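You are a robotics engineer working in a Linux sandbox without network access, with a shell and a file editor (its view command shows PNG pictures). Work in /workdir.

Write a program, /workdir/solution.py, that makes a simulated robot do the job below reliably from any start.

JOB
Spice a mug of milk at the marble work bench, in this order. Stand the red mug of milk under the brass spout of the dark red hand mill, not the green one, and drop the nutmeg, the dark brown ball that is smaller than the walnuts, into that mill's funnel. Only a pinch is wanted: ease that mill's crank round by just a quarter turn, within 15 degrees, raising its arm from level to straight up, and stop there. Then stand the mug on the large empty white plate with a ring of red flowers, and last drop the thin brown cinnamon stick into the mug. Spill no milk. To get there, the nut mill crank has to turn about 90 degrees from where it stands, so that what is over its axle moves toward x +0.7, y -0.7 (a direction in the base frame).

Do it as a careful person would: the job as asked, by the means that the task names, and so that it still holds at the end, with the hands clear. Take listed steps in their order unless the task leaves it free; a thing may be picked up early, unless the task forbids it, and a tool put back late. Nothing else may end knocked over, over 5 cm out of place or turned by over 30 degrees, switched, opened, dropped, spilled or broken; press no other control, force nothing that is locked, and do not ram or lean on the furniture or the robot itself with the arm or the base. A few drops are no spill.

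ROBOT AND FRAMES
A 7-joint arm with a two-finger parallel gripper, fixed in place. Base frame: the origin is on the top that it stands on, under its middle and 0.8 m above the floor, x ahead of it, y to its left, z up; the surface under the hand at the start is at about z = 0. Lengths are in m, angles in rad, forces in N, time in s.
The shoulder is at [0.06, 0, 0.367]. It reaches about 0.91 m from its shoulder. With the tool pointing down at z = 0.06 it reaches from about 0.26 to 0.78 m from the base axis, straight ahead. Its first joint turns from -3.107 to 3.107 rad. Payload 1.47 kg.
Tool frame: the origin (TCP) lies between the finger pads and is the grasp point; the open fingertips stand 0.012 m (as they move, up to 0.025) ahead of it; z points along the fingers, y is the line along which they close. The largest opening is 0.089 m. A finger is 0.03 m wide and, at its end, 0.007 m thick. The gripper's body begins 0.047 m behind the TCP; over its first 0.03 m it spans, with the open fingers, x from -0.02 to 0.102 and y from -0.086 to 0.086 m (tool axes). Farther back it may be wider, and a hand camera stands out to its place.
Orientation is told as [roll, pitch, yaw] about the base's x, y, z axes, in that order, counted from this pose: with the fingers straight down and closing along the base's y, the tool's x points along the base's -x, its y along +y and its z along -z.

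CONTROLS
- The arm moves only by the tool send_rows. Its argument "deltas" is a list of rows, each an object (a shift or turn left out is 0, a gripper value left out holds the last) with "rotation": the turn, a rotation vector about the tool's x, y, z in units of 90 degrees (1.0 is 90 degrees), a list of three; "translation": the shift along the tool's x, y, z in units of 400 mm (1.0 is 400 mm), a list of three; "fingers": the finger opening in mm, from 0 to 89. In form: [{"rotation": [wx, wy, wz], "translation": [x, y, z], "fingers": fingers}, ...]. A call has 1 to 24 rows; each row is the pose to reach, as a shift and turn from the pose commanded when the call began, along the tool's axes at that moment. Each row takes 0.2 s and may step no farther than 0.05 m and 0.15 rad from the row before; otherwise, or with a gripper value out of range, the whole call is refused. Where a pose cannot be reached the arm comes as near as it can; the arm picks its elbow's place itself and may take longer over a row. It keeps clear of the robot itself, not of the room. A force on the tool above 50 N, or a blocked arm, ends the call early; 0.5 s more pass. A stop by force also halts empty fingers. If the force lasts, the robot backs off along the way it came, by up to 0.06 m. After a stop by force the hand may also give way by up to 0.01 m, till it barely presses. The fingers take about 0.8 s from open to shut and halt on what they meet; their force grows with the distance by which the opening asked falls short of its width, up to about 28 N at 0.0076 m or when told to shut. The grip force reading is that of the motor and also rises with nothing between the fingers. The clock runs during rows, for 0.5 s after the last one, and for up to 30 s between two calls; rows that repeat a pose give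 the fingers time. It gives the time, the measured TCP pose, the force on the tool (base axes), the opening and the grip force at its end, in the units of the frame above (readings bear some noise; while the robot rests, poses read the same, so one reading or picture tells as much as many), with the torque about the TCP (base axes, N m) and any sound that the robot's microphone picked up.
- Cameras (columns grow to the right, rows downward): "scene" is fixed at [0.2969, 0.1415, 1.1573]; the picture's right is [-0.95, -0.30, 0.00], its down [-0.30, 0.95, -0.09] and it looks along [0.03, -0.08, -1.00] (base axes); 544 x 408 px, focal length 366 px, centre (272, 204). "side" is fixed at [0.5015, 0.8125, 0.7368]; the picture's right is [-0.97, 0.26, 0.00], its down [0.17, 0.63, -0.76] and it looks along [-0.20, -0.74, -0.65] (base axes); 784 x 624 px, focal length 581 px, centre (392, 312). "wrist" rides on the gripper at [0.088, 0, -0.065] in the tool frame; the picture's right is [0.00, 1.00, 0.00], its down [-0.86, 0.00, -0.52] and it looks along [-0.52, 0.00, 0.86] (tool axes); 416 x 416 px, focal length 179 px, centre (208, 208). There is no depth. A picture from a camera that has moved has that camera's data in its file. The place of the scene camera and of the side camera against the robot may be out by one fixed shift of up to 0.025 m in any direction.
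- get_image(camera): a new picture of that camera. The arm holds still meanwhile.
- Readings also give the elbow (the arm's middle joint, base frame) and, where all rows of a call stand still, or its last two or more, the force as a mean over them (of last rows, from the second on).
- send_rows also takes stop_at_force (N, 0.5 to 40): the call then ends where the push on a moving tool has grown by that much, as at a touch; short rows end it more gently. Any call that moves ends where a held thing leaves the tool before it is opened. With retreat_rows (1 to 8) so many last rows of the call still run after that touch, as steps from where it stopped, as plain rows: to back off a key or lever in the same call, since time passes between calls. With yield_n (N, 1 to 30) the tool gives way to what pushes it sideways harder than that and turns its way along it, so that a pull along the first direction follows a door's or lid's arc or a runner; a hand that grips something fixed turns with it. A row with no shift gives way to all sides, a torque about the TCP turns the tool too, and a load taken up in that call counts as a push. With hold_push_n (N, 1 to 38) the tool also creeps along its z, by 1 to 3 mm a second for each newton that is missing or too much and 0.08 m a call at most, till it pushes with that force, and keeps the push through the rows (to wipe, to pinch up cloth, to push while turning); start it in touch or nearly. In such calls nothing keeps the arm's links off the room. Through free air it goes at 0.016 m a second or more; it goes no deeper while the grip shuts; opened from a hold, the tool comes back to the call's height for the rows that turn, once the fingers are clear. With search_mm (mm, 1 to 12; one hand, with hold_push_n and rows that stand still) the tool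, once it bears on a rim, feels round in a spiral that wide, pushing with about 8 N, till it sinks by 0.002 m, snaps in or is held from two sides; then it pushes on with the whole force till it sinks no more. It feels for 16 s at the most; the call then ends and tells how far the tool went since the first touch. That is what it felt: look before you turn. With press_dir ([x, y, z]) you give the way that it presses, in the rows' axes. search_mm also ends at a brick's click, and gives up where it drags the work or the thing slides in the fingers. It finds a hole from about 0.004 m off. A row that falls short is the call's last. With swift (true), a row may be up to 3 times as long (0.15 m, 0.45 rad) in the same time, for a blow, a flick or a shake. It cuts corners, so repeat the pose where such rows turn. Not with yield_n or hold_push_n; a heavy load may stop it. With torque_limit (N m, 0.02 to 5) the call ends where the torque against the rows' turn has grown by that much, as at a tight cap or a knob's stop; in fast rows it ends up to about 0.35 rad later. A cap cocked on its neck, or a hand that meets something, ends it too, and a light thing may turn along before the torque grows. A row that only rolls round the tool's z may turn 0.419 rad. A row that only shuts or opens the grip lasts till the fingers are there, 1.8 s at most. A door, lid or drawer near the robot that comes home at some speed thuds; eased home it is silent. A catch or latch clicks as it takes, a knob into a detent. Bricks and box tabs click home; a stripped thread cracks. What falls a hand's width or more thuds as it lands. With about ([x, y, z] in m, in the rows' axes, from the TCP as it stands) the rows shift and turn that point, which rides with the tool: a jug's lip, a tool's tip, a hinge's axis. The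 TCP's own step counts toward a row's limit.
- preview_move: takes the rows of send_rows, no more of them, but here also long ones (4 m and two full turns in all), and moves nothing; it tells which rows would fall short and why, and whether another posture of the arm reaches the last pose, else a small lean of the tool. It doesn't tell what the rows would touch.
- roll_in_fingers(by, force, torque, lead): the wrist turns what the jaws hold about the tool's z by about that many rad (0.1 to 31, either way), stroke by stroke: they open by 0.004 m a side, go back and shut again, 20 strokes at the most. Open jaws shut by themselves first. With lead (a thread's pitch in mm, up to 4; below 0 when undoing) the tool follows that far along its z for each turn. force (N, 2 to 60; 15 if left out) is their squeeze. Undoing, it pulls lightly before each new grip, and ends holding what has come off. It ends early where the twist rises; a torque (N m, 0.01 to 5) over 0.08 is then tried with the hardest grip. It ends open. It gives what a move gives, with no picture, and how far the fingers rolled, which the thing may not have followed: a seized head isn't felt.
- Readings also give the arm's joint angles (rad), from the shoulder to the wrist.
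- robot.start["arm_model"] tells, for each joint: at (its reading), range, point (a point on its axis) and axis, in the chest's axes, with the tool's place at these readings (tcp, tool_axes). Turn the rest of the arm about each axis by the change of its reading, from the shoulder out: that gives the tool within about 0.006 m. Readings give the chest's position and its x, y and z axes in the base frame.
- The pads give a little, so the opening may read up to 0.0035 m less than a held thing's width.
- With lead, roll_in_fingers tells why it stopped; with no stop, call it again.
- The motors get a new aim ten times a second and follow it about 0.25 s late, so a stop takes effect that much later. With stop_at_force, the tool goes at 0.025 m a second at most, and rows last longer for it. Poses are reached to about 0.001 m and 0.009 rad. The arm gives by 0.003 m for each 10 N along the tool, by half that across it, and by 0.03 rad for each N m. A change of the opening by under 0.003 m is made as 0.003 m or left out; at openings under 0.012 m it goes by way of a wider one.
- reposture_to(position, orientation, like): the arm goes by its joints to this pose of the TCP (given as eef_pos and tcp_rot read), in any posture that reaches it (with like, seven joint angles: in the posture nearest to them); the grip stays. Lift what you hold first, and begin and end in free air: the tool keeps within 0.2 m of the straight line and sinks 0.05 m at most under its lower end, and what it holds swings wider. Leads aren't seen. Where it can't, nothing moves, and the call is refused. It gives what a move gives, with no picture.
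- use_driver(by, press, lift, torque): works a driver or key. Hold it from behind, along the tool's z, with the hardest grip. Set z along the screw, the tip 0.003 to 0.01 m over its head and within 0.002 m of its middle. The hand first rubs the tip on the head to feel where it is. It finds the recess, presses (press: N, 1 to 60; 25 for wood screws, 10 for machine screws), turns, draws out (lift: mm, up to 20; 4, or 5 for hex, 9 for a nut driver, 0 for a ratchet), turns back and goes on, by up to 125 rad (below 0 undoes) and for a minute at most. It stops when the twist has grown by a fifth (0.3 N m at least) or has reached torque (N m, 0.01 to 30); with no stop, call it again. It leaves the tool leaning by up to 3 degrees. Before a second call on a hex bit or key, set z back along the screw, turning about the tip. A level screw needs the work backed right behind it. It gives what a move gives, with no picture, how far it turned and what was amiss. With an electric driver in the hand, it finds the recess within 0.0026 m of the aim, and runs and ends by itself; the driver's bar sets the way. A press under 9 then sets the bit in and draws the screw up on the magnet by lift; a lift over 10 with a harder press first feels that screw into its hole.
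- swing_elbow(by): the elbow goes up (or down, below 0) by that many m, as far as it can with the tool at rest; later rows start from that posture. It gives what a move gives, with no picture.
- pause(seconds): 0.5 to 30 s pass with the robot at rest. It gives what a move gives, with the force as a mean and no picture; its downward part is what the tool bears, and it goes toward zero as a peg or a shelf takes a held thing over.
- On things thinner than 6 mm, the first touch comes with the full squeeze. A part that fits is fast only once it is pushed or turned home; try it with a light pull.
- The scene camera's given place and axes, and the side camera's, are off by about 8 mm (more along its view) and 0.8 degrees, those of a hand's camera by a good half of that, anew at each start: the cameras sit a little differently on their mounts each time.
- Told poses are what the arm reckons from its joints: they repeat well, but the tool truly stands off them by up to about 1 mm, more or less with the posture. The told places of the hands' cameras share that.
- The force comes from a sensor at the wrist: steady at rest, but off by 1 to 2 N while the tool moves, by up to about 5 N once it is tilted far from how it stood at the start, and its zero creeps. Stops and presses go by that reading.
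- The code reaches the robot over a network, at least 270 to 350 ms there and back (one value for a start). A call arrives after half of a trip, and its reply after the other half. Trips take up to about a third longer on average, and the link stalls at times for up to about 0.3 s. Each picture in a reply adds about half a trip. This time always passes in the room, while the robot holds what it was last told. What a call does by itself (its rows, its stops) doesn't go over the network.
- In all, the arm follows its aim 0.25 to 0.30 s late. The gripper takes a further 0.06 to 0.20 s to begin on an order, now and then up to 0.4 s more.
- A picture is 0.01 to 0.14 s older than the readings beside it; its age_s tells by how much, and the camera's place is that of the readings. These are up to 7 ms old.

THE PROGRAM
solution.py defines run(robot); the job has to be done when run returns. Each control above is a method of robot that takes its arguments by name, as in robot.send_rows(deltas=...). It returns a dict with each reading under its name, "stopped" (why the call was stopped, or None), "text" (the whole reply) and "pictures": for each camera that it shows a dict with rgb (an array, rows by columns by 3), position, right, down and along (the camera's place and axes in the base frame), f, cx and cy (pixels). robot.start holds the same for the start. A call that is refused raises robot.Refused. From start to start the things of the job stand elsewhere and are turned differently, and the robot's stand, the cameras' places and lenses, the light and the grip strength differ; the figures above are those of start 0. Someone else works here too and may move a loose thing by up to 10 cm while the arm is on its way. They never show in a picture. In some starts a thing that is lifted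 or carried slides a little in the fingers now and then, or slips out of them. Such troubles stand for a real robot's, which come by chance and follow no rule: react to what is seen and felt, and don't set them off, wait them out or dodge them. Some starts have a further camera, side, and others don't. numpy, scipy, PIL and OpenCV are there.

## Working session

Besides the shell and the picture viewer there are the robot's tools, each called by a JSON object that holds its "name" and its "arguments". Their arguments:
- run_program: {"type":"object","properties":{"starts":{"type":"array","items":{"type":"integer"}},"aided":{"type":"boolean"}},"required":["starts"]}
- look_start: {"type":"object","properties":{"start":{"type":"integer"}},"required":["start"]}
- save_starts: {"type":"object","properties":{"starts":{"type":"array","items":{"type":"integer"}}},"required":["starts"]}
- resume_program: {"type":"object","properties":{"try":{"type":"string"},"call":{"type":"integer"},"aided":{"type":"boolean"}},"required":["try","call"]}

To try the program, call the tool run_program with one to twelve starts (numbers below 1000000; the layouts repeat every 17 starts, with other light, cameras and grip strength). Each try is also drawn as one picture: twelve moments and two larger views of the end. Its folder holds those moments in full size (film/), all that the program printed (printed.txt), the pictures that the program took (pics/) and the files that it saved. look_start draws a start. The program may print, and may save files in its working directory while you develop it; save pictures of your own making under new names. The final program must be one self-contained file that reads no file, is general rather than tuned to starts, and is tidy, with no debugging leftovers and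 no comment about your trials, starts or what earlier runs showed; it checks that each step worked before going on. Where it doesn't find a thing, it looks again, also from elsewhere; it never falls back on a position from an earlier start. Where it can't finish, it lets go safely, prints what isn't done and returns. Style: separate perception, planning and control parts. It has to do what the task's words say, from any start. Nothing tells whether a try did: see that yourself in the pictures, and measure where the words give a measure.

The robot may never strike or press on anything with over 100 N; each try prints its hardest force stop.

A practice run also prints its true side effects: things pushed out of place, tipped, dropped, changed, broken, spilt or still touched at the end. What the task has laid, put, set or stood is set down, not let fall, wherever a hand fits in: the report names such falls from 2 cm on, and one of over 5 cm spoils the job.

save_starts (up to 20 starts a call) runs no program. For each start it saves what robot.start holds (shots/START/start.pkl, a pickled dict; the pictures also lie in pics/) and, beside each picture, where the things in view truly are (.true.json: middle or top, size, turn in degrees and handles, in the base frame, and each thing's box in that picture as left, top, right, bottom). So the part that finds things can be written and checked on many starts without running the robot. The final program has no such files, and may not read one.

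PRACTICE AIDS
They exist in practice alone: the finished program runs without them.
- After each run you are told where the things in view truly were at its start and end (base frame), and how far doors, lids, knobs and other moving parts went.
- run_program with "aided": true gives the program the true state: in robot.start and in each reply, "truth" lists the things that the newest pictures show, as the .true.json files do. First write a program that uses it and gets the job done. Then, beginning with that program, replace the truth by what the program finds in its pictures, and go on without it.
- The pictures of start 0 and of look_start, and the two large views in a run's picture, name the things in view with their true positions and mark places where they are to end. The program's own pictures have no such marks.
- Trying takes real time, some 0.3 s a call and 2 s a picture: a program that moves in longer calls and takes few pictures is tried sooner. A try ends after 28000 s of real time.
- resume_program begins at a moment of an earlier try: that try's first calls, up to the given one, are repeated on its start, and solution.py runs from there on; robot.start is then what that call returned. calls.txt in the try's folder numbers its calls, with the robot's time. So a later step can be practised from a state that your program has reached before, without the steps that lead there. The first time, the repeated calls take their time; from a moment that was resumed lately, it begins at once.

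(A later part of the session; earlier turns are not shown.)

View /workdir/runs/012_start61/film.png

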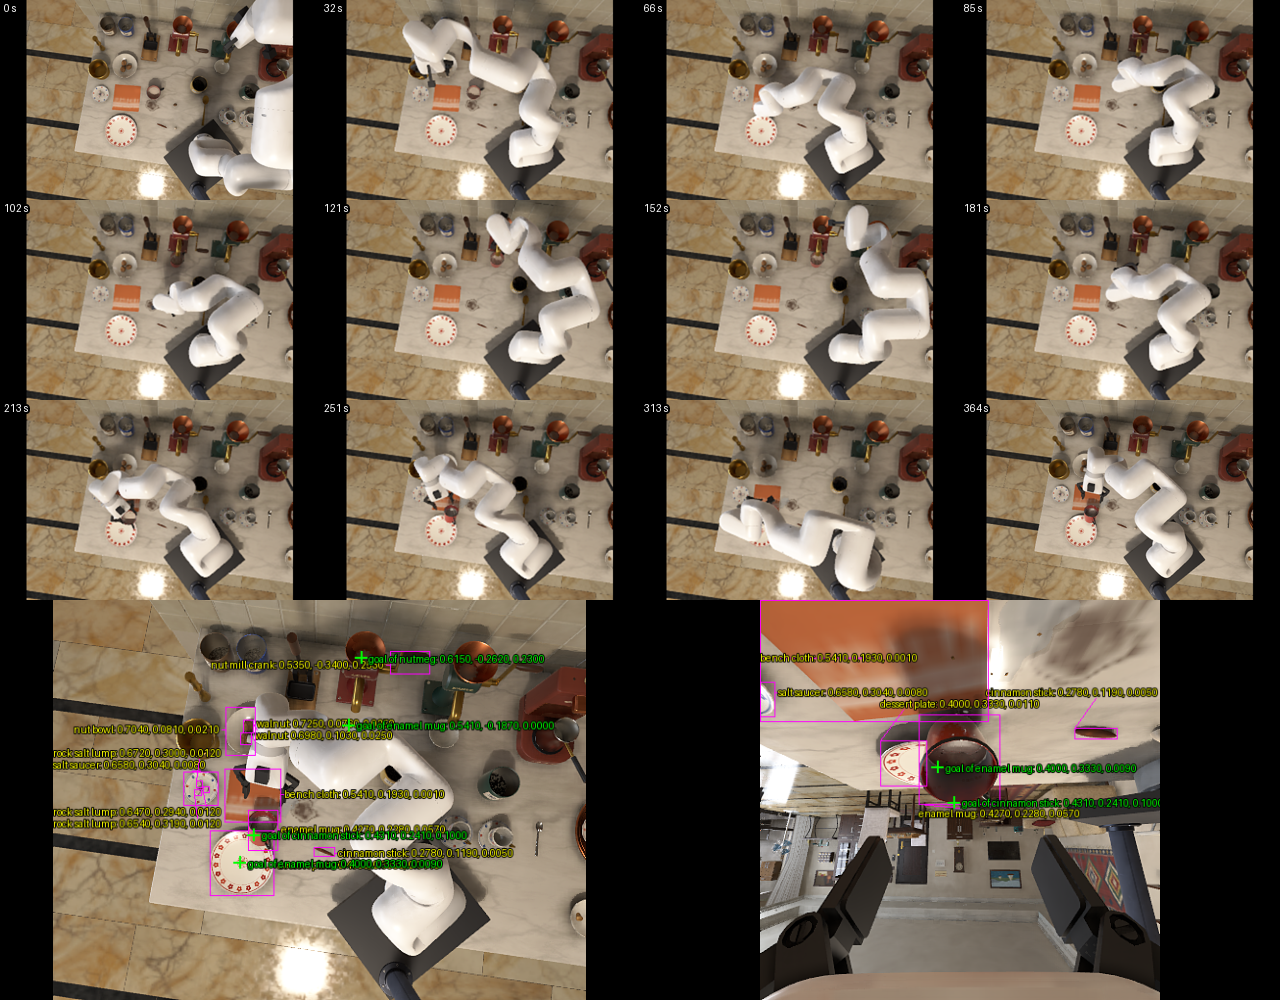

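```bash
cd /workdir; cat src/50_job.py
```

```text
# ---------------------------------------------------------------- the job

QUARTER_TURN, CRANK_TOLERANCE = np.pi / 2, np.radians(7)
SPOUT_TOLERANCE, PLATE_TOLERANCE = 0.018, 0.026
MUG_LEAST_WIDTH, MUG_SAG_LIMIT = 0.066, 0.013
MugHold = namedtuple("MugHold", "lean handle home unladen trail")


def called(name):
    return getattr(name, "name", name)


def apart(a, b):
    return np.linalg.norm((a - b)[:2])


class Job:
    """The steps of the job. Each looks before it acts, checks its result, and can be begun again after trouble."""

    def __init__(self, robot):
        self.arm, self.world = Arm(robot), World()
        self.kinematics = Kinematics(robot.start)
        self.eyes, self.planner = Eyes(robot.start, self.kinematics), Planner(self.kinematics, self.world)
        self.held, self.mug = None, None
        self.sure = set()  # the things that have been seen since they were last handled or there was trouble

    # ---- getting about and looking

    def load(self):
        if self.mug:
            return mug_load(self.mug.lean, self.mug.handle)
        return small_load(self.held) if self.held else NO_LOAD

    def try_to_go(self, plans):
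        """Bring the arm to the start of the first of the plans that it can get to, and return that plan."""
        for plan in plans[:5]:
            way = self.planner.route(self.arm.q, plan.postures[0], hand_shape(self.arm.width, self.load()))
            if way is None:
                continue
            try:
                for posture in way:
                    for q in self.planner.pieces(self.arm.q, posture):
                        if np.abs(q - self.arm.q).max() > 0.01:
                            self.arm.reposture(q, *self.kinematics.pose(q))
            except Refusal:
                continue
            return plan
        return None

    def go(self, plans, what, *places):
        """Like try_to_go, but if no plan will do, what is in the way at the given places is looked at afresh."""
        plan = self.try_to_go(plans)
        if not plan:
            for place in places:
                self.look_round(place)
            raise Trouble(f"no free way to {what}")
        return plan

    def see(self, masked=None):
        """A view from the hand; what it holds counts as unseen, unless other spheres are to be masked."""
        return self.eyes.view(self.arm.picture("wrist"), self.arm.q, self.arm.width, self.load() if masked is None else masked)

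    def look_at(self, target, distance, **wishes):
        """A view of a target from a pose planned for it, or None if there is no such pose."""
        plans = plan_look(self.planner, self.arm.q, self.eyes.camera, target, distance, load=self.load(), **wishes)
        return self.see() if self.try_to_go(plans) else None

    def look_round(self, centre):
        """Measure the clutter round a place again, if it can be seen from sides that lie well apart."""
        views = []
        for yaw in self.planner.bearing(centre) + np.arange(5) * 0.4 * np.pi:
            views += filter(None, [self.look_at(centre - 0.02 * heading(yaw), 0.42, tilts=(0.25, 0.4), yaw=yaw)])
        if len(views) > 3 and np.linalg.eigvalsh(np.cov([view.position[:2] for view in views], rowvar=False))[0] > 0.04 ** 2:
            self.world.lower_relief(measure_relief(views, self.world.grid), centre, 0.2)

    def floor_at(self, position):
        plate = self.world.things.get("plate")
        return PLATE_FLOOR if plate and apart(plate.position, position) < 0.06 else 0.0

    def note(self, name, thing):
        last = self.world.things.get(name)
        if name == "mug" and last and last.yaw is not None and apart(last.position, thing.position) < 0.012:
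            thing = thing._replace(yaw=last.yaw)
        self.world.place(name, thing)
        self.sure.add(name)
        return thing

    def spot(self, name, view, near, reach):
        """Find a thing in a view, on the bench or on the plate, and note its place."""
        thing = view and self.eyes.find(name, [view], near, reach, self.floor_at(near))
        if thing and name != "plate" and self.floor_at(thing.position) != self.floor_at(near):
            thing = self.eyes.find(name, [view], thing.position, 0.03, self.floor_at(thing.position))
        return thing and self.note(name, thing)

    def locate(self, name):
        """Look for a thing from above: where it was last, from elsewhere, and then all over the bench."""
        last, aims = self.world.things.get(name), survey_aims(self.planner, self.world.mill, self.arm.q, (0.2, 0.42, 0.62))
        tries = [(aim, 0.36, 0.26, None) for aim in aims]
        if last:
            tries.sort(key=lambda t: apart(t[0], last.position))
            yaw = self.planner.bearing(last.position)
            tries[:0] = [(last.position, 0.27, 0.15, None), (last.position, 0.36, 0.26, yaw + 1.2), (last.position, 0.36, 0.26, yaw - 1.2)]
        for aim, distance, reach, yaw in tries:
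            thing = self.spot(name, self.look_at(aim, distance, yaw=yaw, tilts=(0.15, 0.45, 0.7)), aim, reach)
            if thing and (distance > 0.3 or apart(thing.position, aim) > 0.06):
                thing = self.spot(name, self.look_at(thing.position, 0.27), thing.position, 0.05) or thing
            if thing:
                return thing
        raise Trouble(f"the {called(name)} is nowhere to be seen")

    def known(self, name):
        return self.world.things[name] if name in self.sure else self.locate(name)

    def survey(self):
        """Find the mill, then look over the bench in front of it from all round."""
        views = list(self.eyes.first)
        mill = spot_mill(views)
        for angle in () if mill else np.linspace(-2.6, 2.6, 7):
            views += filter(None, [self.look_at(0.5 * heading(angle) + 0.15 * UP, 0.55, tilts=(0.45, 0.7), yaw=angle)])
        self.world.mill = mill = mill or spot_mill(views)
        if not mill:
            raise Trouble("the red mill is nowhere to be seen")
        views = []
        for i, aim in enumerate(survey_aims(self.planner, mill, self.arm.q)):
            yaw = self.planner.bearing(aim) + (-0.7, 0.0, 0.7, 0.0)[i % 4]
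            views += filter(None, [self.look_at(aim, 0.47, tilts=(0.1, 0.3), yaw=yaw)])
        if not self.eyes.calibrate(views):
            print("The hand camera could not be calibrated; its told place is used.")
        mill = fit_mill(views, mill)
        if not mill:
            self.world.mill, self.eyes.first = None, self.eyes.first[:1] + views[::2]
            raise Trouble("the red mill's outline does not fit the pictures")
        self.world.mill, grid = mill, bench_grid(mill, 0.003)
        self.world.set_relief(grid, measure_relief(views, grid))
        for name in LOOSE:
            thing = self.eyes.find(name, views, mill.to_base([0.45, -0.05, 0.0]), 0.45)
            if thing:
                self.note(name, thing)

    # ---- the mug

    def mug_with_handle(self):
        """The mug's place and the direction of its handle, which may take looks from several sides."""
        mug, views = self.known("mug"), []
        for yaw in self.planner.bearing(mug.position) + np.array([1.2, -1.2, 0.0, np.pi]):
            if mug.yaw is None:
                views += filter(None, [self.look_at(mug.position, 0.27, yaw=yaw, tilts=(0.15, 0.45, 0.7))])
                mug = mug._replace(yaw=mug_handle(views, mug.position))
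        if mug.yaw is None:
            raise Trouble("the mug's handle is not to be seen")
        return self.note("mug", mug)

    def take_mug(self, goal):
        """Take the mug so that it can go to a goal. Returns the winding way there if there is no plain one."""
        for _ in range(4):
            mug = self.mug_with_handle()
            plan, winding = self.try_to_go(plan_mug_grasp(self.planner, self.arm.q, mug, goal)), None
            if not plan:
                plans, winding = plan_winding(self.planner, mug, goal)
                plan = self.go(plans, "take the mug", mug.position, goal)
            seen = self.eyes.mug_shift(self.see(), mug.position)
            self.sure.discard("mug")
            if seen is not None:
                break
        else:
            raise Trouble("the mug is not where it was seen")
        leg = plan.legs[0]
        sideways = leg.axes[0][:, 1] * (seen @ leg.axes[0][:, 1])
        way = leg.positions + sideways + 0.3 * (seen - sideways)
        self.arm.follow(way[1:2], leg.axes[1:2], speed=0.1)
        touched, unladen = self.arm.feel(way[-1], 6, leg.axes[-1]), self.arm.upward_force
        if touched or not MUG_LEAST_WIDTH < self.arm.grip(0) < 0.084:
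            self.world.things["mug"] = mug._replace(yaw=None)
            raise Trouble("the fingers did not get round the mug")
        self.mug = MugHold(plan.choice[1], mug.yaw - plan.choice[0], mug.position, unladen, [])
        for lift in plan.legs[1:]:
            self.carry(lift.positions[-1:], lift.axes[-1:])
        return winding

    def carry_plan(self, goal):
        plans = plan_mug_carry(self.planner, self.arm.q[None], [0.0], self.mug.lean, [self.mug.handle], self.mug.home[2], goal)
        if not plans:
            raise Trouble("no free way for the mug")
        return plans[0].legs

    def mug_hangs(self):
        """Whether the fingers are round the mug and bear its weight."""
        if self.arm.upward_force > self.mug.unladen - 1.0:
            self.arm.rest()
        return self.arm.width > MUG_LEAST_WIDTH and self.arm.upward_force <= self.mug.unladen - 1.0

    def mug_foot(self):
        """Where the mug's foot is if the mug still sits in the hand as it was taken."""
        return self.arm.position - mug_grip(np.zeros(3), tool_angles(self.arm.axes)[0])

    def note_mug(self):
        """Put the world's mug under the place where the hand holds it."""
        foot = self.mug_foot() * [1, 1, 0]
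        self.world.things["mug"] = Thing(foot + self.floor_at(foot) * UP, tool_angles(self.arm.axes)[0] + self.mug.handle)
        return self.world.things["mug"]

    def mug_can_stand(self):
        foot, plate = self.note_mug().position, self.world.things.get("plate")
        if plate and apart(foot, plate.position) < PLATE_TOLERANCE:
            return True
        return under_spout(self.world, foot) or standing_room(self.planner, foot, tool_angles(self.arm.axes)[0], self.mug.lean)

    def carry(self, positions, axes, postures=None):
        """Carry the mug a few centimetres at a time, feeling its weight and looking at it after each stretch.

        With postures, the arm goes by its joints from each pose to the next.
        A mug that has slid in the fingers is held higher by as much, and stood down at the first free place.
        """
        raised = 0.0
        stretches = self.arm.stretches(positions, axes, 0.07, 0.5, 0.48) if postures is None else zip(positions[:, None], axes[:, None])
        for i, (way, turning) in enumerate(stretches):
            self.mug.trail.append((self.arm.q, self.arm.position, self.arm.axes))
            if postures is None:
                self.arm.move(way + raised * UP, turning)
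            else:
                self.arm.shift_to(postures[i], way[-1] + raised * UP, turning[-1])
            hangs, sag = self.mug_hangs(), mug_sag(self.see(NO_LOAD), self.mug_foot())
            if hangs and sag < MUG_SAG_LIMIT:
                continue
            if self.arm.width > MUG_LEAST_WIDTH and not self.mug_can_stand():
                self.arm.follow([way[-1] + max(sag, raised) * UP], speed=0.05)
                raised = max(sag, raised)
                if self.mug_hangs():
                    continue
            self.set_mug_down()
            raise Trouble("the mug has slid in the fingers")

    def set_mug_down(self):
        """Lower the mug until it bears on what is under it, let go, and draw the hand back."""
        standing = self.note_mug().position[2] + MUG_GRIP_HEIGHT
        for _ in range(4 if self.mug_hangs() else 0):
            before = self.arm.position[2]
            touched = self.arm.feel(np.append(self.arm.position[:2], standing - 0.014), 3.5)
            if not touched or self.arm.position[2] < standing + 0.003 or before - self.arm.position[2] < 0.0015:
                break
        self.arm.grip(OPEN)
        self.mug = None
        self.arm.follow([self.arm.position - 0.09 * self.arm.axes[:, 2] + 0.004 * UP], speed=0.1)

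    def bring_mug(self, goal, winding=None, check_goal=None):
        """Stand the held mug at a goal. `check_goal` is asked for the goal's latest place when the mug is over it."""
        for _ in range(3):
            legs = self.carry_plan(goal) if winding is None else []
            for leg in legs[:2]:
                self.carry(leg.positions, leg.axes)
            if not legs:
                self.carry(*self.kinematics.pose(winding), winding)
            shift = (check_goal() if check_goal else goal) - goal
            if np.linalg.norm(shift) < 0.015:
                break
            goal, winding = goal + shift, None
        else:
            raise Trouble("the mug's place keeps changing")
        if check_goal:
            self.carry([self.arm.position + shift], [self.arm.axes])
        if under_spout(self.world, goal) and legs[2:]:
            down, way_in, _ = legs[2:]
            if self.arm.feel(down.positions[-1], 3.5):
                self.set_mug_down()
                raise Trouble("the mug has slid in the fingers")
            self.carry(way_in.positions, way_in.axes)
        self.set_mug_down()

    def mug_to_mill(self):
        goal = self.world.mill.to_base(SPOUT + [0.002, 0, 0])
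        if apart(self.known("mug").position, goal) > SPOUT_TOLERANCE:
            self.bring_mug(goal, self.take_mug(goal))
        if apart(self.known("mug").position, goal) > SPOUT_TOLERANCE:
            raise Trouble("the mug does not stand under the spout")

    def plate_under_mug(self):
        plate = self.spot("plate", self.see(), self.world.things["plate"].position, 0.13)
        if not plate:
            raise Trouble("the plate is not where it was seen")
        return mug_place_on(self.world, plate)

    def mug_to_plate(self):
        plate = self.known("plate")
        if apart(self.known("mug").position, plate.position) > PLATE_TOLERANCE:
            goal = mug_place_on(self.world, plate)
            self.bring_mug(goal, self.take_mug(goal), self.plate_under_mug)
        mug = self.known("mug")
        plate = self.spot("plate", self.see(), mug.position, 0.13) or self.locate("plate")
        if apart(mug.position, plate.position) > PLATE_TOLERANCE:
            raise Trouble("the mug does not stand in the middle of the plate")

    # ---- the small things

    def pick(self, kind, spot):
        """Take up a small thing that is to go to a spot."""
        for _ in range(4):
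            planned = self.known(kind)
            plan = self.go(plan_pick(self.planner, self.arm.q, kind, planned, spot), f"take the {kind.name}", planned.position)
            self.sure.discard(kind)
            thing = self.spot(kind, self.see(), planned.position, 0.13)
            turned = thing and slender(kind) and abs(np.sin(thing.yaw - planned.yaw)) > 0.2
            if thing and not turned and np.linalg.norm(thing.position - planned.position) < 0.008:
                break
        else:
            raise Trouble(f"the {kind.name} is not where it was seen")
        axes = plan.legs[1].axes[0]
        grip = pick_pose(kind, thing, axes)
        self.arm.follow([grip - 0.026 * axes[:, 2]], [axes], speed=0.1, opening=pick_opening(kind))
        self.arm.feel(grip + 0.007 * axes[:, 2], 3, axes)
        if self.arm.position[2] > grip[2] + 0.004:
            raise Trouble(f"the hand touched something on its way to the {kind.name}")
        self.arm.follow([self.arm.position - (tip_reach(kind.width) - tip_reach(pick_opening(kind))) * axes[:, 2]])
        if not self.arm.pinch(pinch_opening(kind)) or self.arm.width > min(kind.length, 1.4 * kind.width) + 0.004:
            raise Trouble(f"the fingers did not close on the {kind.name}")
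        self.held = hold_of(kind, thing, self.arm.position, self.arm.axes)
        self.sure.discard(kind)
        self.take_along([grip + 0.01 * UP, grip - 0.10 * axes[:, 2]], [axes, axes], 0.1)

    def take_along(self, positions, axes, speed):
        self.arm.follow(positions, axes, speed=speed)
        if self.arm.squeeze < 3:
            raise Trouble(f"the {self.held.kind.name} has slipped out")

    def bring_over(self, spot, what):
        """Carry the held thing to above a spot; returns the legs that lead down to it and back up."""
        plans = plan_delivery(self.planner, self.arm.q[None], [0.0], [self.held], spot)
        if plans:
            across, down, up = plans[0].legs
            self.take_along(across.positions, across.axes, 0.2)
            return down, up
        plan = self.try_to_go(plan_drop(self.planner, self.arm.q, self.held, spot))
        if not plan:
            self.put_back()
            raise Trouble(f"no free way to {what}")
        return plan.legs

    def let_drop(self, down, up):
        self.take_along(down.positions, down.axes, 0.1)
        self.arm.grip(self.held.kind.width + 0.016)
        del self.world.things[self.held.kind]
        self.held = None
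        self.arm.follow(up.positions, up.axes, speed=0.12)
        self.arm.grip(OPEN)

    def check_no_stray(self, kind, near):
        """Make sure that a thing that was dropped has not landed beside its vessel."""
        if self.spot(kind, self.look_at(near, 0.3), near, 0.16):
            raise Trouble(f"the {kind.name} has landed outside")

    def nutmeg_to_funnel(self):
        mill = self.world.mill
        mouth = mill.to_base([0, 0, FUNNEL_FLOOR + 0.028])
        if not self.held:
            self.pick(NUTMEG, mouth)
        legs = self.bring_over(mouth, "the funnel")
        empty = self.see()
        self.let_drop(*legs)
        if not funnel_filled(empty, self.see(), mill):
            print("The nutmeg does not show in the funnel; looking round the mill.")
            self.check_no_stray(NUTMEG, mill.to_base([0.2, 0, 0]))

    def mug_is_below(self):
        """Whether the mug is still in its place under the hand. Where the fingers hide it, the plate round it tells."""
        view, mug, plate = self.see(), self.world.things["mug"], self.world.things["plate"]
        seen = self.eyes.find("mug", [view], mug.position, 0.13, mug.position[2])
        if seen:
            return apart(seen.position, mug.position) < 0.012
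        seen = self.eyes.find("plate", [view], plate.position, 0.13)
        return seen and apart(seen.position, plate.position) < 0.02

    def cinnamon_to_mug(self):
        mug, mouth = self.known("mug"), (MUG_HEIGHT + 0.004) * UP
        if not self.held:
            self.pick(CINNAMON, mug.position + mouth)
        legs = self.bring_over(mug.position + mouth, "the mug's mouth")
        if not self.mug_is_below():
            mug = self.locate("mug")
            legs = self.bring_over(mug.position + mouth, "the mug's mouth")
        self.let_drop(*legs)
        self.check_no_stray(CINNAMON, mug.position)

    def check_end(self):
        self.sure.discard("mug")
        self.spot("mug", self.see(), self.world.things["mug"].position, 0.13)
        self.mug_to_plate()

    # ---- the crank

    def read_crank(self):
        """Look at the crank and note its angle; if it can't be made out, look from elsewhere."""
        mill, views = self.world.mill, []
        middle = mill.to_base(knob_centre(np.array(0.8)))
        for yaw in (None, mill.yaw + np.pi + 0.6, mill.yaw + np.pi - 0.4):
            view = self.see() if yaw is None else self.look_at(middle, 0.27, tilts=(0.45, 0.7), yaw=yaw)
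            views += filter(None, [view])
            angles = [crank_angle(some, mill, self.world.crank) for some in (views, views[-1:])]
            for angle in angles:
                if angle is not None:
                    self.world.crank = angle
                    return angle
        raise Trouble("the crank is not to be seen")

    def turn_crank(self):
        self.sure.discard("mug")
        self.mug_to_mill()
        for _ in range(3):
            start = self.world.crank
            plan = self.go(plan_crank(self.planner, self.arm.q, self.world.mill, start, QUARTER_TURN), "the crank")
            if abs(self.read_crank() - QUARTER_TURN) < CRANK_TOLERANCE:
                return
            if abs(self.world.crank - start) < 0.16:
                break
        else:
            raise Trouble("the crank's arm is not where it was seen")
        if np.abs(self.arm.q - plan.postures[0]).max() > 0.25:
            self.go([plan], "the crank")
        way_in, arc, way_out = plan.legs
        self.arm.follow(way_in.positions[1:2], way_in.axes[1:2], speed=0.06, opening=CRANK_OPENING)
        if self.arm.feel(way_in.positions[-1], 6, way_in.axes[-1]) or not 0.015 < self.arm.grip(0) < 0.028:
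            raise Trouble("the fingers did not close on the crank's knob")
        self.arm.follow(arc.positions, arc.axes, speed=0.045, spin=0.4)
        self.world.crank = QUARTER_TURN
        self.arm.grip(CRANK_OPENING)
        self.arm.follow(way_out.positions, way_out.axes, speed=0.1)
        self.arm.grip(OPEN)
        if abs(self.read_crank() - QUARTER_TURN) > CRANK_TOLERANCE:
            raise Trouble("the crank's arm is not upright")

    # ---- after trouble

    def recover(self):
        """Put the mug back or let go of it, keep a small thing that is still held, and draw the hand into free air."""
        self.sure.clear()
        if self.mug and self.mug_hangs():
            try:
                return self.bring_mug(self.mug.home)
            except Trouble:
                pass
        if self.mug:
            self.retrace()
            return self.set_mug_down()
        if self.held and self.arm.squeeze < 3:
            self.world.things[self.held.kind] = Thing(self.arm.position * [1, 1, 0], 0.0)
            self.held = None
        if not self.held and self.arm.squeeze > 3 and self.arm.width > 0.002:
            self.arm.grip(min(OPEN, self.arm.width + 0.025))
        if self.planner.room(self.arm.q, hand_shape(self.arm.width)) < 0.02:
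            self.arm.follow([self.arm.position - 0.08 * self.arm.axes[:, 2]], speed=0.08)
        if not self.held:
            self.arm.grip(OPEN)

    def retrace(self):
        """Take the mug back along the way it came, until it is over a place where it can stand."""
        while self.mug.trail and self.mug_hangs() and not self.mug_can_stand():
            self.arm.shift_to(*self.mug.trail.pop())

    def put_back(self):
        """Lay a small thing that is still in the hand down where it was found, or else straight below."""
        kind, home = self.held.kind, self.held.home
        plan = self.try_to_go(same_wrist_first(plan_pick(self.planner, self.arm.q, kind, home), self.arm.q))
        if plan:
            self.arm.follow(plan.legs[1].positions[:-1], plan.legs[1].axes[:-1], speed=0.1)
        for _ in range(5):
            if self.arm.feel(self.arm.position - 0.1 * UP, 3):
                break
        self.arm.grip(pick_opening(kind))
        self.world.things[kind], self.held = home._replace(position=self.arm.position * [1, 1, 0] + kind.width / 2 * UP), None
        self.arm.follow([self.arm.position - 0.1 * self.arm.axes[:, 2]], speed=0.1)

    def attempt(self, step):
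        for _ in range(6):
            try:
                if self.mug:
                    self.recover()
                step()
                return True
            except Trouble as trouble:
                print(f"Trouble: {trouble}.")
            try:
                self.recover()
            except Trouble as trouble:
                print(f"Trouble in drawing back: {trouble}.")
        return False


def run(robot):
    job = Job(robot)
    steps = [("find the things", job.survey), ("stand the mug under the spout", job.mug_to_mill),
             ("drop the nutmeg into the funnel", job.nutmeg_to_funnel), ("turn the crank by a quarter turn", job.turn_crank),
             ("stand the mug on the plate", job.mug_to_plate), ("drop the cinnamon stick into the mug", job.cinnamon_to_mug),
             ("leave the mug standing on the plate", job.check_end)]
    for i, (_, step) in enumerate(steps):
        if not job.attempt(step):
            job.attempt(lambda: job.held and job.put_back())
            print("Not done: " + "; ".join(name for name, _ in steps[i:]) + ".")
            return
    print("The job is done.")
```

```bash
cd /workdir; cat src/40_control.py src/34_moves.py
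```

```text
# ---------------------------------------------------------------- control

class Trouble(Exception):
    """A step did not go as planned; the job sorts itself out and tries it again."""


class Refusal(Trouble):
    """The robot would not make a move, and has not moved."""


class Arm:
    """Sends the movements to the robot and keeps its latest readings."""

    def __init__(self, robot):
        self.robot = robot
        self._note(robot.start)

    def _note(self, reply):
        self.q, self.position = np.array(reply["joint angles"]), np.array(reply["eef_pos"])
        self.axes = Rotation.from_euler("xyz", reply["tcp_rot"]).as_matrix() @ DOWN
        self.width, self.squeeze = reply["width"], reply["grasp_force"]
        self.upward_force = (reply.get("mean force") or reply["ft_force"])[2]
        return reply.get("stopped")

    def _call(self, control, **arguments):
        try:
            return self._note(getattr(self.robot, control)(**arguments))
        except self.robot.Refused as refusal:
            raise Refusal(f"the robot refused a move ({refusal})") from None

    def _rows(self, positions, axes, opening, **options):
        shifts = (positions - self.position) @ self.axes / 0.4
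        turns = rotation_between(self.axes, axes) @ self.axes / (np.pi / 2)
        fingers = {} if opening is None else {"fingers": 1000 * opening}
        return self._call("send_rows", deltas=[{"translation": s.tolist(), "rotation": t.tolist(), **fingers}
                                               for s, t in zip(shifts, turns)], **options)

    def reposture(self, q, position, axes):
        stopped = self._call("reposture_to", position=position.tolist(), like=q.tolist(),
                             orientation=Rotation.from_matrix(axes @ DOWN).as_euler("xyz").tolist())
        if stopped or np.linalg.norm(position - self.position) > 0.01:
            raise Trouble(f"the arm did not arrive ({stopped})")

    def shift_to(self, q, position, axes):
        """Go to a pose close by: in the posture q if the robot will, and else straight."""
        try:
            self.reposture(q, position, axes)
        except Refusal:
            self.follow([position], [axes], speed=0.06, spin=0.4)

    def stretches(self, positions, axes, speed, spin, longest):
        """A way from here through poses, cut into stretches of rows that ease in and out and last about `longest`."""
        positions = np.vstack([self.position, positions])
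        axes = np.broadcast_to(self.axes, (len(positions), 3, 3)) if axes is None else np.vstack([[self.axes], axes])
        seconds = np.maximum(np.linalg.norm(np.diff(positions, axis=0), axis=1) / speed,
                             np.linalg.norm(rotation_between(axes[:-1], axes[1:]), axis=1) / spin)
        clock = np.append(0, np.cumsum(seconds + 1e-4))
        turning = Slerp(clock, Rotation.from_matrix(axes))
        stops = np.linspace(0, clock[-1], 2 + int(clock[-1] / longest))
        for begin, end in zip(stops, stops[1:]):
            share = np.linspace(0, 1, 2 + int(1.5 * (end - begin) / 0.2))[1:]
            times = np.minimum(begin + (end - begin) * share ** 2 * (3 - 2 * share), clock[-1])
            yield np.column_stack([np.interp(times, clock, p) for p in positions.T]), turning(times).as_matrix()

    def move(self, positions, axes, opening=None):
        stopped = self._rows(positions, axes, opening)
        if stopped or np.linalg.norm(positions[-1] - self.position) > 0.008:
            raise Trouble(f"the arm did not get through ({stopped})")

    def follow(self, positions, axes=None, speed=0.2, spin=0.6, opening=None):
        """Go through poses (or places, without turning) at no more than the speeds given."""
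        for stretch in self.stretches(positions, axes, speed, spin, 3.1):
            self.move(*stretch, opening)

    def feel(self, position, force, axes=None):
        """Creep straight to a place, ever more slowly; True if something was touched on the way."""
        share = np.linspace(0, 1, min(25, 4 + int(np.linalg.norm(position - self.position) / 0.004)))[1:, None]
        way = self.position + (position - self.position) * share * (1.8 - 0.8 * share)
        axes = np.broadcast_to(self.axes if axes is None else axes, (len(way), 3, 3))
        stopped = self._rows(way, axes, None, stop_at_force=force)
        if not stopped and np.linalg.norm(position - self.position) > 0.006:
            raise Trouble("the arm fell short")
        return bool(stopped)

    def grip(self, opening):
        self._rows(self.position[None], self.axes[None], opening)
        return self.width

    def pinch(self, first):
        """Close on a brittle thing step by step, no further than it takes to hold it; True if it is held."""
        for opening in np.arange(first, max(first - 0.01, 0.002), -0.0031):
            if self.grip(opening) > opening + 0.001 and self.squeeze > 8:
                return True
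        return False

    def rest(self):
        self._call("pause", seconds=0.5)

    def picture(self, camera):
        return self.robot.get_image(camera=camera)["pictures"][camera]
# ---------------------------------------------------------------- planning: the movements of the job

YAWS, FINE_YAWS = np.arange(24) * np.pi / 12, np.arange(72) * np.pi / 36
MUG_LEANS, MUG_GRIP_HEIGHT, MUG_GRIP_BACK, MUG_ENTRY_LIFT = (0.78, -1.2, 0.66, -1.4), 0.056, 0.005, 0.014
CRANK_OPENING = 0.05
SHARES = np.linspace(0, 1, 22)
ARCH = np.sin(np.pi * SHARES).clip(0) ** 0.75
Held = namedtuple("Held", "kind centre axis home")


def plan_look(planner, now, camera, target, distance, tilts=(0.15, 0.45), yaw=None, load=NO_LOAD):
    """Poses from which the hand camera (its place and direction in the tool frame) has a clear sight of a target."""
    place, along = camera
    sight = np.array(beads(place + 0.06 * along, place + (distance - 0.07) * along, 0.013, 10))
    hand = hand_shape(OPEN, load) + [0, 0, 0, 0.025]

    def script(c):
        axes = tool_axes(c[:, 0], c[:, 1] - np.arctan2(-along[0], along[2]))
        position = (target - axes @ (place + distance * along))[:, None]
        return [make_leg(position, axes, hand), make_leg(position, axes, sight, LOOSE + ("handle", "crank", "clutter"))]

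    candidates = choices(YAWS, tilts)
    costs = 0.8 * candidates[:, 1] + (0 if yaw is None else 2.5 * np.abs(wrap(candidates[:, 0] - yaw)))
    return planner.search(now, script, candidates, costs)


def survey_aims(planner, mill, now, rows=(0.24, 0.56)):
    """Spots that cover the bench in front of the mill, in one sweep round the robot that starts on the nearer side."""
    aims = mill.to_base([(u, w + 0.05 * (-1) ** i, 0) for i, u in enumerate(rows) for w in (-0.33, -0.11, 0.11, 0.33)])
    behind = planner.bearing(POLE)
    angles, offset = behind - (behind - planner.bearing(aims)) % (2 * np.pi), aims - planner.kinematics.shoulder
    reach = np.clip(np.hypot(offset[:, 0], offset[:, 1]), 0.27, 0.65)
    aims = (planner.kinematics.shoulder * [1, 1, 0] + reach[:, None] * heading(angles))[np.argsort(angles)]
    here = planner.bearing(planner.kinematics.pose(now)[0])
    return aims if here - angles.min() < angles.max() - here else aims[::-1]


def mug_grip(foot, yaw):
    return foot + MUG_GRIP_HEIGHT * UP - MUG_GRIP_BACK * heading(yaw)


def mug_load(lean, handle):
    """Spheres in the tool frame round the held mug; `handle` is its handle's direction, counted from the tool's yaw."""
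    rings = ((0.010, 0.026, 0.013), (0.036, 0.018, 0.024), (0.066, 0.029, 0.014))
    spheres = np.array([[*p, size] for z, radius, size in rings for p in hoop([0, 0, z], radius, 2, 10)]
                       + [[r, 0, z, 0.0135] for r, z in HANDLE_CURVE[1:4]])
    spheres[:, :3] = (spheres[:, :3] @ turn(2, handle).T - mug_grip(np.zeros(3), 0.0)) @ tool_axes(0.0, lean)
    return spheres


def mug_place_on(world, plate):
    """Where the mug is to stand: in the middle of the plate, or as near to it as leaves room round the mug."""
    places = np.vstack([hoop(plate.position + PLATE_FLOOR * UP, r) for r in (0, 0.006, 0.012, 0.018)])
    room = world.distance(places[:, None] + np.outer([0.04, 0.07], UP), LOOSE + ("handle", "bench", "clutter")).min(1)
    return places[np.argmax(np.minimum(room, MUG_RADIUS + 0.025) - 0.1 * np.linalg.norm(places - places[0], axis=1))]


def under_spout(world, foot):
    return np.linalg.norm((foot - world.mill.to_base(SPOUT))[..., :2], axis=-1) < 0.075


def mug_approach(foot, yaw, lean, skip):
    axes, grip = tool_axes(yaw, lean), mug_grip(foot, yaw)
    return make_leg(between(grip - 0.09 * axes[..., 2] + 0.004 * UP, grip, 4), axes, hand_shape(OPEN), skip)


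def standing_room(planner, foot, yaw, lean):
    """Whether the held mug can be stood at a place, and the open hand be drawn back from it."""
    back = mug_approach(foot[None], np.array([yaw]), lean, ("mug", "handle"))
    base = np.column_stack([np.vstack([hoop(foot + 0.012 * UP, r) for r in (0.012, 0.032)]), np.full(48, 0.012)])
    return min(planner.gap(placed(back.hand, back.positions, back.axes), back.skip).min(), planner.gap(base, back.skip)) > 0


def plan_mug_grasp(planner, now, mug, goal, leans=MUG_LEANS):
    """Ways to take the mug by its sides from which it can be carried upright to the goal. Their choice is (yaw, lean)."""
    for lean in leans:
        candidates = choices(FINE_YAWS, [lean])
        clear = np.abs(np.cos(candidates[:, 0] - mug.yaw))
        candidates, clear = candidates[clear > 0.6], clear[clear > 0.6]
        grasps = unlike(planner.search(now, lambda c: [mug_approach(mug.position, c[:, 0], lean, ["mug"])], candidates,
                                       4 * np.maximum(0.8 - clear, 0)), 0.3)[:40]
        carries = plan_mug_carry(planner, np.array([g.postures[-1] for g in grasps]), [g.cost for g in grasps],
                                 lean, [mug.yaw - g.choice[0] for g in grasps], mug.position[2], goal) if grasps else []
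        if carries:
            return [grasps[i] for i in dict.fromkeys(int(c.choice[0]) for c in carries)]
    return []


def way_round(angle, long):
    return wrap(angle) - 2 * np.pi * long * np.sign(wrap(angle))


def sweep_round(planner, a, b, yaws, bulge, long_sweep, long_twist):
    """Level ways round the robot from the points a to the points b, and the tool's yaws along them."""
    centre, first = planner.kinematics.shoulder * [1, 1, 0], planner.bearing(a)
    sweep = way_round(planner.bearing(b) - first, long_sweep)
    swing = sweep + way_round(yaws[1] - yaws[0] - sweep, long_twist)
    near, far = [np.linalg.norm((p - centre)[:, :2], axis=1, keepdims=True) for p in (a, b)]
    radius = near + (far - near) * SHARES + bulge[:, None] * ARCH
    return centre + radius[..., None] * heading(first[:, None] + sweep[:, None] * SHARES), yaws[0][:, None] + swing[:, None] * SHARES


def carry_choices(planner, postures, costs, goal, arrivals, rises):
    """Candidates (start, rise, bulge, long sweep, long twist, then the arrival's choice, yaw first) and their costs."""
    position, axes = planner.kinematics.pose(postures)
    ends = {}
    for plan in arrivals:
        own = plan.cost - np.linalg.norm((plan.postures[0] - postures[0]) * JOINT_WEIGHTS)
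        ends[tuple(plan.choice)] = min(own, ends.get(tuple(plan.choice), np.inf))
    sweep = planner.bearing(goal) - planner.bearing(position)
    c = choices(range(len(ends)), range(len(postures)), rises, (0, 0.05, -0.05, 0.12), (0, 1)[:1 + int(np.abs(wrap(sweep)).max() > 2)], (0, 1))
    end, i = c[:, :2].T.astype(int)
    c = np.column_stack([c[:, 1:], np.array(list(ends))[end]])
    twist = way_round(c[:, 5] - tool_angles(axes)[0][i] - sweep[i], c[:, 4])
    return c, (np.array(costs)[i] + np.array(list(ends.values()))[end] + 0.4 * np.abs(twist) + 20 * c[:, 1]
               + 8 * np.abs(c[:, 2]) + planner.random.uniform(0, 1.2, len(c)))


def plan_mug_carry(planner, postures, costs, lean, handles, floor, goal):
    """Low, level ways for the held mug. Legs: out and up, across, down, in to the goal, and the empty hand's way back."""
    hands, skip = np.array([hand_shape(0.076, mug_load(lean, handle)) for handle in handles]), ("mug", "handle")
    position, axes = planner.kinematics.pose(postures)
    yaws = tool_angles(axes)[0]

    def slide(place, yaw, style):
        """The level way in under the spout: along the fingers, long or short, or along the spout itself."""
        ways = np.array([0.09 * heading(yaw), 0.065 * heading(yaw), -0.065 * heading(planner.world.mill.yaw + 0 * yaw)])
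        return ways[style.astype(int), np.arange(len(yaw))] * under_spout(planner.world, place)[..., None]

    def arrival(yaw, style, loaded):
        over, back = mug_grip(goal, yaw) + MUG_ENTRY_LIFT * UP, mug_approach(goal, yaw, lean, skip)
        return [make_leg(between(over - slide(goal, yaw, style), over, 4), tool_axes(yaw, lean), loaded, skip + ("plate",)),
                back._replace(positions=back.positions[:, ::-1])]

    def script(c):
        i, (lift, bulge, long_sweep, long_twist, yaw, style) = c[:, 0].astype(int), c[:, 1:].T
        raised = position[i] + np.maximum(floor + MUG_GRIP_HEIGHT + MUG_ENTRY_LIFT - position[i, 2:], 0) * UP
        out, (way_in, way_back) = raised - slide(position[i], yaws[i], style), arrival(yaw, style, hands[i])
        across, turning = sweep_round(planner, out, way_in.positions[:, 0], (yaws[i], yaw), bulge, long_sweep, long_twist)
        across[..., 2] = MUG_GRIP_HEIGHT + max(floor, goal[2]) + lift[:, None]
        leave = np.concatenate([between(raised, out, 4), between(out, across[:, 0], 4)[:, 1:]], 1)
        return [make_leg(leave, tool_axes(yaws[i], lean), hands[i], skip + ("plate",)),
                make_leg(across, tool_axes(turning, lean), hands[i], skip),
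                make_leg(between(across[:, -1], way_in.positions[:, 0], 4), tool_axes(yaw, lean), hands[i], skip + ("plate",)),
                way_in, way_back]

    ends = choices(FINE_YAWS, range(3))
    arrivals = planner.search(postures[0], lambda c: arrival(*c.T, hands[0, :-3]), ends, 0.3 * ends[:, 1], enough=np.inf)
    if not arrivals:
        return []
    candidates, costs = carry_choices(planner, postures, costs, goal, arrivals, (0.036, 0.06, 0.1, 0.14))
    return planner.search(postures[0], script, candidates, costs, postures[candidates[:, 0].astype(int)], rounds=12)


def slender(kind):
    return kind.length > 2 * kind.width


def pick_opening(kind):
    return kind.width + (0.024 if slender(kind) else 0.03)


def pinch_opening(kind):
    return kind.width + (-0.0045 if slender(kind) else 0.002)


def pick_pose(kind, thing, axes):
    """The TCP's place at which the pads straddle a small thing with their lowest corner just above what it lies on."""
    down = -axes[..., 2, :]
    corner = 0.015 * np.abs(down[..., 0]) + (pick_opening(kind) / 2 + 0.007) * np.abs(down[..., 1])
    beyond = (kind.width / 2 - 0.0018 - corner) / down[..., 2]
    to_low_corner = 0.008 * slender(kind) * np.clip(down[..., :1] / 0.15, -1, 1) * axes[..., 0] * [1, 1, 0]
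    return thing.position + (beyond - tip_reach(kind.width))[..., None] * axes[..., 2] - to_low_corner


def hold_of(kind, thing, position, axes):
    """How a small thing sits in the tool frame once the fingers have centred it."""
    along = heading(thing.yaw) @ axes * [1, 0, 1] if slender(kind) else np.array([1.0, 0, 0])
    return Held(kind, (thing.position - position) @ axes * [1, 0, 1], along / np.linalg.norm(along), thing)


def wrist_flipped(q):
    """Whether the wrist is bent backward. It can't be brought over to the other side with a thing in the hand."""
    return q[5] < 0


def same_wrist_first(plans, now):
    return sorted(plans, key=lambda plan: wrist_flipped(plan.postures[0]) != wrist_flipped(now))


def plan_pick(planner, now, kind, thing, spot=None):
    """Ways to pinch a small thing across its width; if there are any, only those from which it can go on to a spot.

    The second leg runs from a pose with a good sight of the thing down to it.
    """
    def script(c):
        axes = tool_axes(thing.yaw + c[:, 0] + c[:, 1], c[:, 2], c[:, 3])
        grip = pick_pose(kind, thing, axes)
        way = between(grip - 0.10 * axes[..., 2], grip, 5)
        return [make_leg(way[:, :1], axes, hand_shape(OPEN)), make_leg(way, axes, hand_shape(pick_opening(kind)), [kind])]

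    askew = (0, 0.2, -0.2, 0.4, -0.4, 0.55, -0.55) if slender(kind) else np.arange(-5, 7) * np.pi / 12
    candidates = choices((0, np.pi), askew, (0, 0.15, -0.15, 0.3, -0.3, 0.45, -0.45), (0, 0.08, -0.08))
    costs = np.abs(candidates[:, 1:]) @ ([4.0, 8.0, 25.0] if slender(kind) else [1.2, 5.0, 12.0])
    found = unlike(planner.search(now, script, candidates, costs + planner.random.uniform(0, 0.5, len(costs)), enough=150), 0.35)
    sides = [[plan for plan in found if wrist_flipped(plan.postures[0]) == flipped] for flipped in (False, True)]
    for picks in [side[i:i + 8] for side in sides for i in range(0, min(len(side), 24), 8) if spot is not None]:
        holds = [hold_of(kind, thing, p.legs[1].positions[-1], p.legs[1].axes[-1]) for p in picks]
        onward = plan_delivery(planner, np.array([p.postures[0] for p in picks]), [p.cost for p in picks], holds, spot)
        if onward:
            return [picks[i] for i in dict.fromkeys(int(plan.choice[0]) for plan in onward)]
    return found


def small_load(held):
    half = (held.kind.length - held.kind.width) / 2 * held.axis
    return np.array(beads(held.centre - half, held.centre + half, held.kind.width / 2 + 0.002, 7))


def drop_legs(kind, spot, yaw, lean, centres, hand):
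    """Down until the held thing's middle is at the spot, and back up with the fingers a little open."""
    axes = tool_axes(yaw, lean)
    position = spot - (axes @ centres[..., None])[..., 0]
    way = between(position + 0.075 * UP - 0.02 * axes[..., 2], position, 4)
    return [make_leg(way, axes, hand, [kind]), make_leg(way[:, ::-1], axes, hand_shape(kind.width + 0.016), [kind])]


def drop_costs(kind, yaw, lean, along):
    """A slender thing has to go into a mouth with one end well down."""
    slope = np.abs(np.sum(tool_axes(yaw, lean)[..., 2, :] * along, -1))
    return 0.7 * np.abs(lean) + (np.where(slope > 0.7, 6 * np.abs(slope - 0.83), np.inf) + 0.7 * (lean > 0) if slender(kind) else 0)


def drop_choices(kind):
    return choices(YAWS, np.arange(-1.35, 1.1, 0.15) if slender(kind) else (0, 0.25, -0.25, 0.5, -0.5))


def plan_drop(planner, now, held, spot):
    """Ways to lower the held thing to a spot in the mouth of a vessel, in whatever posture suits that best."""
    candidates, hand = drop_choices(held.kind), hand_shape(held.kind.width, small_load(held))
    plans = planner.search(now, lambda c: drop_legs(held.kind, spot, *c.T, held.centre, hand), candidates,
                           drop_costs(held.kind, *candidates.T, held.axis), enough=40)
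    return same_wrist_first(plans, now)


def plan_delivery(planner, postures, costs, holds, spot):
    """Ways to carry a small thing from the given postures to a spot in a mouth. Legs: across, down, and back up."""
    kind, (position, axes) = holds[0].kind, planner.kinematics.pose(postures)
    yaws, leans, sides = tool_angles(axes)
    hands = np.array([hand_shape(kind.width, small_load(held)) for held in holds])
    centres, alongs = np.array([held.centre for held in holds]), np.array([held.axis for held in holds])

    def script(c):
        i, (hump, bulge, long_sweep, long_twist, yaw, lean) = c[:, 0].astype(int), c[:, 1:].T
        down, up = drop_legs(kind, spot, yaw, lean, centres[i], hands[i])
        a, b = position[i], down.positions[:, 0]
        across, turning = sweep_round(planner, a, b, (yaws[i], yaw), bulge, long_sweep, long_twist)
        across[..., 2] = a[:, 2:] + (b - a)[:, 2:] * SHARES + hump[:, None] * ARCH
        tilting = leans[i, None] + (lean - leans[i])[:, None] * SHARES, sides[i, None] * (1 - SHARES)
        return [make_leg(across, tool_axes(turning, *tilting), hands[i], [kind]), down, up]

    ends = drop_choices(kind)
    ends = ends[np.isfinite(drop_costs(kind, *ends.T, alongs[:, None]).min(0) if slender(kind) else ends[:, 0])]
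    arrivals = planner.search(postures[0], lambda c: drop_legs(kind, spot, *c.T, centres[0], hand_shape(kind.width)),
                              ends, np.zeros(len(ends)), enough=np.inf)
    if not arrivals:
        return []
    candidates, costs = carry_choices(planner, postures, costs, spot, arrivals, (0, 0.05, 0.11))
    i = candidates[:, 0].astype(int)
    return planner.search(postures[0], script, candidates, costs + drop_costs(kind, *candidates[:, 5:].T, alongs[i]), postures[i], rounds=12)


def plan_crank(planner, now, mill, start, end):
    """Ways to pinch the crank's knob and lead it along its circle. Legs: in, round, and out."""
    angles = np.linspace(start, end, 13)

    def script(c):
        side, skew, first, last = c.T[..., None]
        rise = angles + first + (last - first) * angles / (np.pi / 2)
        along = -np.stack([np.cos(rise) * np.cos(skew), np.sin(skew) + 0 * rise, np.sin(rise) * np.cos(skew)], -1)
        closing = side[..., None] * np.stack([np.sin(rise), 0 * rise, -np.cos(rise)], -1)
        axes = mill.axes @ np.stack([np.cross(closing, along), closing, along], -1)
        way = mill.to_base(knob_centre(angles) + [0, 0.003, 0] - 0.008 * along)
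        ends = [between(way[:, k] - 0.085 * axes[:, k, :, 2], way[:, k], 4) for k in (0, -1)]
        return [make_leg(ends[0], axes[:, 0], hand_shape(CRANK_OPENING), ["crank"]), make_leg(way, axes, hand_shape(0.022), ["crank"]),
                make_leg(ends[1][:, ::-1], axes[:, -1], hand_shape(CRANK_OPENING), ["crank"])]

    candidates = choices((1, -1), (0, 0.2, -0.1), (0.5, 0.3, 0.7, 0.9), (-0.13, -0.35, -0.55, 0.1))
    return planner.search(now, script, candidates, np.abs(candidates[:, 1:] - [0, 0.5, -0.13]) @ [4.0, 2.0, 2.0])
```

```bash
cd /workdir; ls runs/012_start61 runs/012_start61/pics runs/012_start61/film | head -120; sed -n 125,220p runs/012_start61/calls.txt | cut -c1-200; cat dev/log.py
```

```text
runs/012_start61:
calls.txt
film
film.png
pics
printed.txt
solution.py

runs/012_start61/film:
00_0s.png
01_32s.png
02_66s.png
03_85s.png
04_102s.png
05_121s.png
06_152s.png
07_181s.png
08_213s.png
09_251s.png
10_313s.png
11_364s.png

runs/012_start61/pics:
000_scene.json
000_scene.png
000_side.json
000_side.png
000_wrist.json
000_wrist.png
003_wrist.json
003_wrist.png
005_wrist.json
005_wrist.png
008_wrist.json
008_wrist.png
010_wrist.json
010_wrist.png
013_wrist.json
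013_wrist.png
015_wrist.json
015_wrist.png
018_wrist.json
018_wrist.png
020_wrist.json
020_wrist.png
023_wrist.json
023_wrist.png
029_wrist.json
029_wrist.png
032_wrist.json
032_wrist.png
034_wrist.json
034_wrist.png
037_wrist.json
037_wrist.png
039_wrist.json
039_wrist.png
041_wrist.json
041_wrist.png
044_wrist.json
044_wrist.png
047_wrist.json
047_wrist.png
050_wrist.json
050_wrist.png
052_wrist.json
052_wrist.png
060_wrist.json
060_wrist.png
062_wrist.json
062_wrist.png
075_wrist.json
075_wrist.png
081_wrist.json
081_wrist.png
085_wrist.json
085_wrist.png
089_wrist.json
089_wrist.png
099_wrist.json
099_wrist.png
103_wrist.json
103_wrist.png
109_wrist.json
109_wrist.png
111_wrist.json
111_wrist.png
113_wrist.json
113_wrist.png
116_wrist.json
116_wrist.png
118_wrist.json
118_wrist.png
120_wrist.json
120_wrist.png
122_wrist.json
122_wrist.png
124_wrist.json
124_wrist.png
127_wrist.json
127_wrist.png
129_wrist.json
129_wrist.png
131_wrist.json
131_wrist.png
133_wrist.json
133_wrist.png
136_wrist.json
136_wrist.png
140_wrist.json
140_wrist.png
143_wrist.json
143_wrist.png
153_wrist.json
153_wrist.png
156_wrist.json
156_wrist.png
158_wrist.json
158_wrist.png
160_wrist.json
125 221.0 s reposture_to
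126 222.1 s reposture_to
127 222.4 s get_image
128 224.8 s reposture_to
129 225.2 s get_image
130 227.6 s reposture_to
131 227.9 s get_image
132 234.4 s reposture_to
133 234.7 s get_image
134 237.1 s reposture_to
135 237.3 s get_image
136 240.0 s reposture_to
137 240.3 s get_image
138 243.0 s reposture_to
139 243.3 s get_image
140 249.5 s reposture_to
141 250.6 s reposture_to
142 250.9 s get_image
143 252.9 s reposture_to
144 253.2 s get_image
145 256.6 s reposture_to
146 256.9 s get_image
147 258.6 s reposture_to
148 258.9 s get_image
149 263.0 s reposture_to
150 264.1 s reposture_to
151 264.4 s get_image
152 266.3 s reposture_to
153 266.6 s get_image
154 269.7 s reposture_to
155 270.0 s get_image
156 271.6 s reposture_to
157 271.9 s get_image
158 276.0 s reposture_to
159 277.1 s reposture_to
160 277.4 s get_image
161 279.3 s reposture_to
162 279.6 s get_image
163 283.3 s reposture_to
164 283.6 s get_image
165 285.1 s reposture_to
166 285.4 s get_image
167 289.8 s reposture_to
168 290.9 s reposture_to
169 291.2 s get_image
170 292.4 s send_rows
171 296.0 s reposture_to
172 296.4 s get_image
173 297.9 s reposture_to
174 298.2 s get_image
175 299.8 s reposture_to
176 300.1 s get_image
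177 301.6 s reposture_to
178 301.9 s get_image
179 306.2 s reposture_to
180 307.4 s reposture_to
181 307.6 s get_image
182 309.6 s reposture_to
183 309.9 s get_image
184 313.3 s reposture_to
185 313.6 s get_image
186 315.2 s reposture_to
187 315.5 s get_image
188 319.9 s reposture_to
189 321.1 s reposture_to
190 321.4 s get_image
191 323.4 s reposture_to
192 323.7 s get_image
193 327.2 s reposture_to
194 327.5 s get_image
195 329.1 s reposture_to
196 329.4 s get_image
197 332.6 s reposture_to
198 334.5 s reposture_to
199 335.7 s reposture_to
200 336.0 s get_image
201 337.8 s reposture_to
202 338.1 s get_image
203 341.2 s reposture_to
204 341.4 s get_image
205 343.0 s reposture_to
206 343.3 s get_image
207 347.6 s reposture_to
208 348.7 s reposture_to
209 349.0 s get_image
210 350.3 s send_rows
211 352.2 s reposture_to
212 352.5 s get_image
213 354.3 s reposture_to
214 354.6 s get_image
215 357.5 s reposture_to
216 357.8 s get_image
217 359.3 s reposture_to
218 359.6 s get_image
219 363.6 s reposture_to
import pickle,time,sys
LIMIT=2750
_job_run=run
def run(robot):
    L={'pics':[],'calls':[],'plans':[]}; t0=time.time()
    class Spy:
        start=robot.start; Refused=robot.Refused
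        def __getattr__(s,name):
            def f(**k):
                where=[fr.f_code.co_name for fr,_ in __import__('traceback').walk_stack(None)][:9]
                try: r=getattr(robot,name)(**k)
                except robot.Refused as e:
                    L['calls'].append(dict(name=name,args=k,refused=str(e),where=where)); raise
                L['calls'].append(dict(name=name,args=k,where=where,wall=time.time()-t0,reply={a:b for a,b in r.items() if a!='pictures'}))
                if r.get('t',0)>640: print('TIME CAP'); raise KeyboardInterrupt
                return r
            return f
    global mug_sag
    real_sag=mug_sag; sags=[]
    def mug_sag(v,f): sags.append(real_sag(v,f)); return sags[-1]
    view=Eyes.view; init=Job.__init__
    def spy_view(s,picture,q,opening,load):
        L['pics'].append(dict(picture=picture,q=q,width=opening,load=load,call=len(L['calls'])-1,things={called(k):tuple(v) for k,v in L['job'].world.things.items()})); return view(s,picture,q,opening,load)
    def spy_init(s,r): init(s,r); L['job']=s
    Eyes.view=spy_view; Job.__init__=spy_init
    try: _job_run(Spy())
    except KeyboardInterrupt: pass
    finally:
        job=L.pop('job'); L.update(start=dict(robot.start),error=job.eyes.error,mill=job.world.mill and (job.world.mill.origin,job.world.mill.yaw),relief=job.world.relief,things={called(k):tuple(v) for k,v in job.world.things.items()})
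        pickle.dump(L,open('log.pkl','wb')); print('sags',[round(1000*x) for x in sags]); print('wall',round(time.time()-t0),'calls',len(L['calls']),'pics',len(L['pics']))
```

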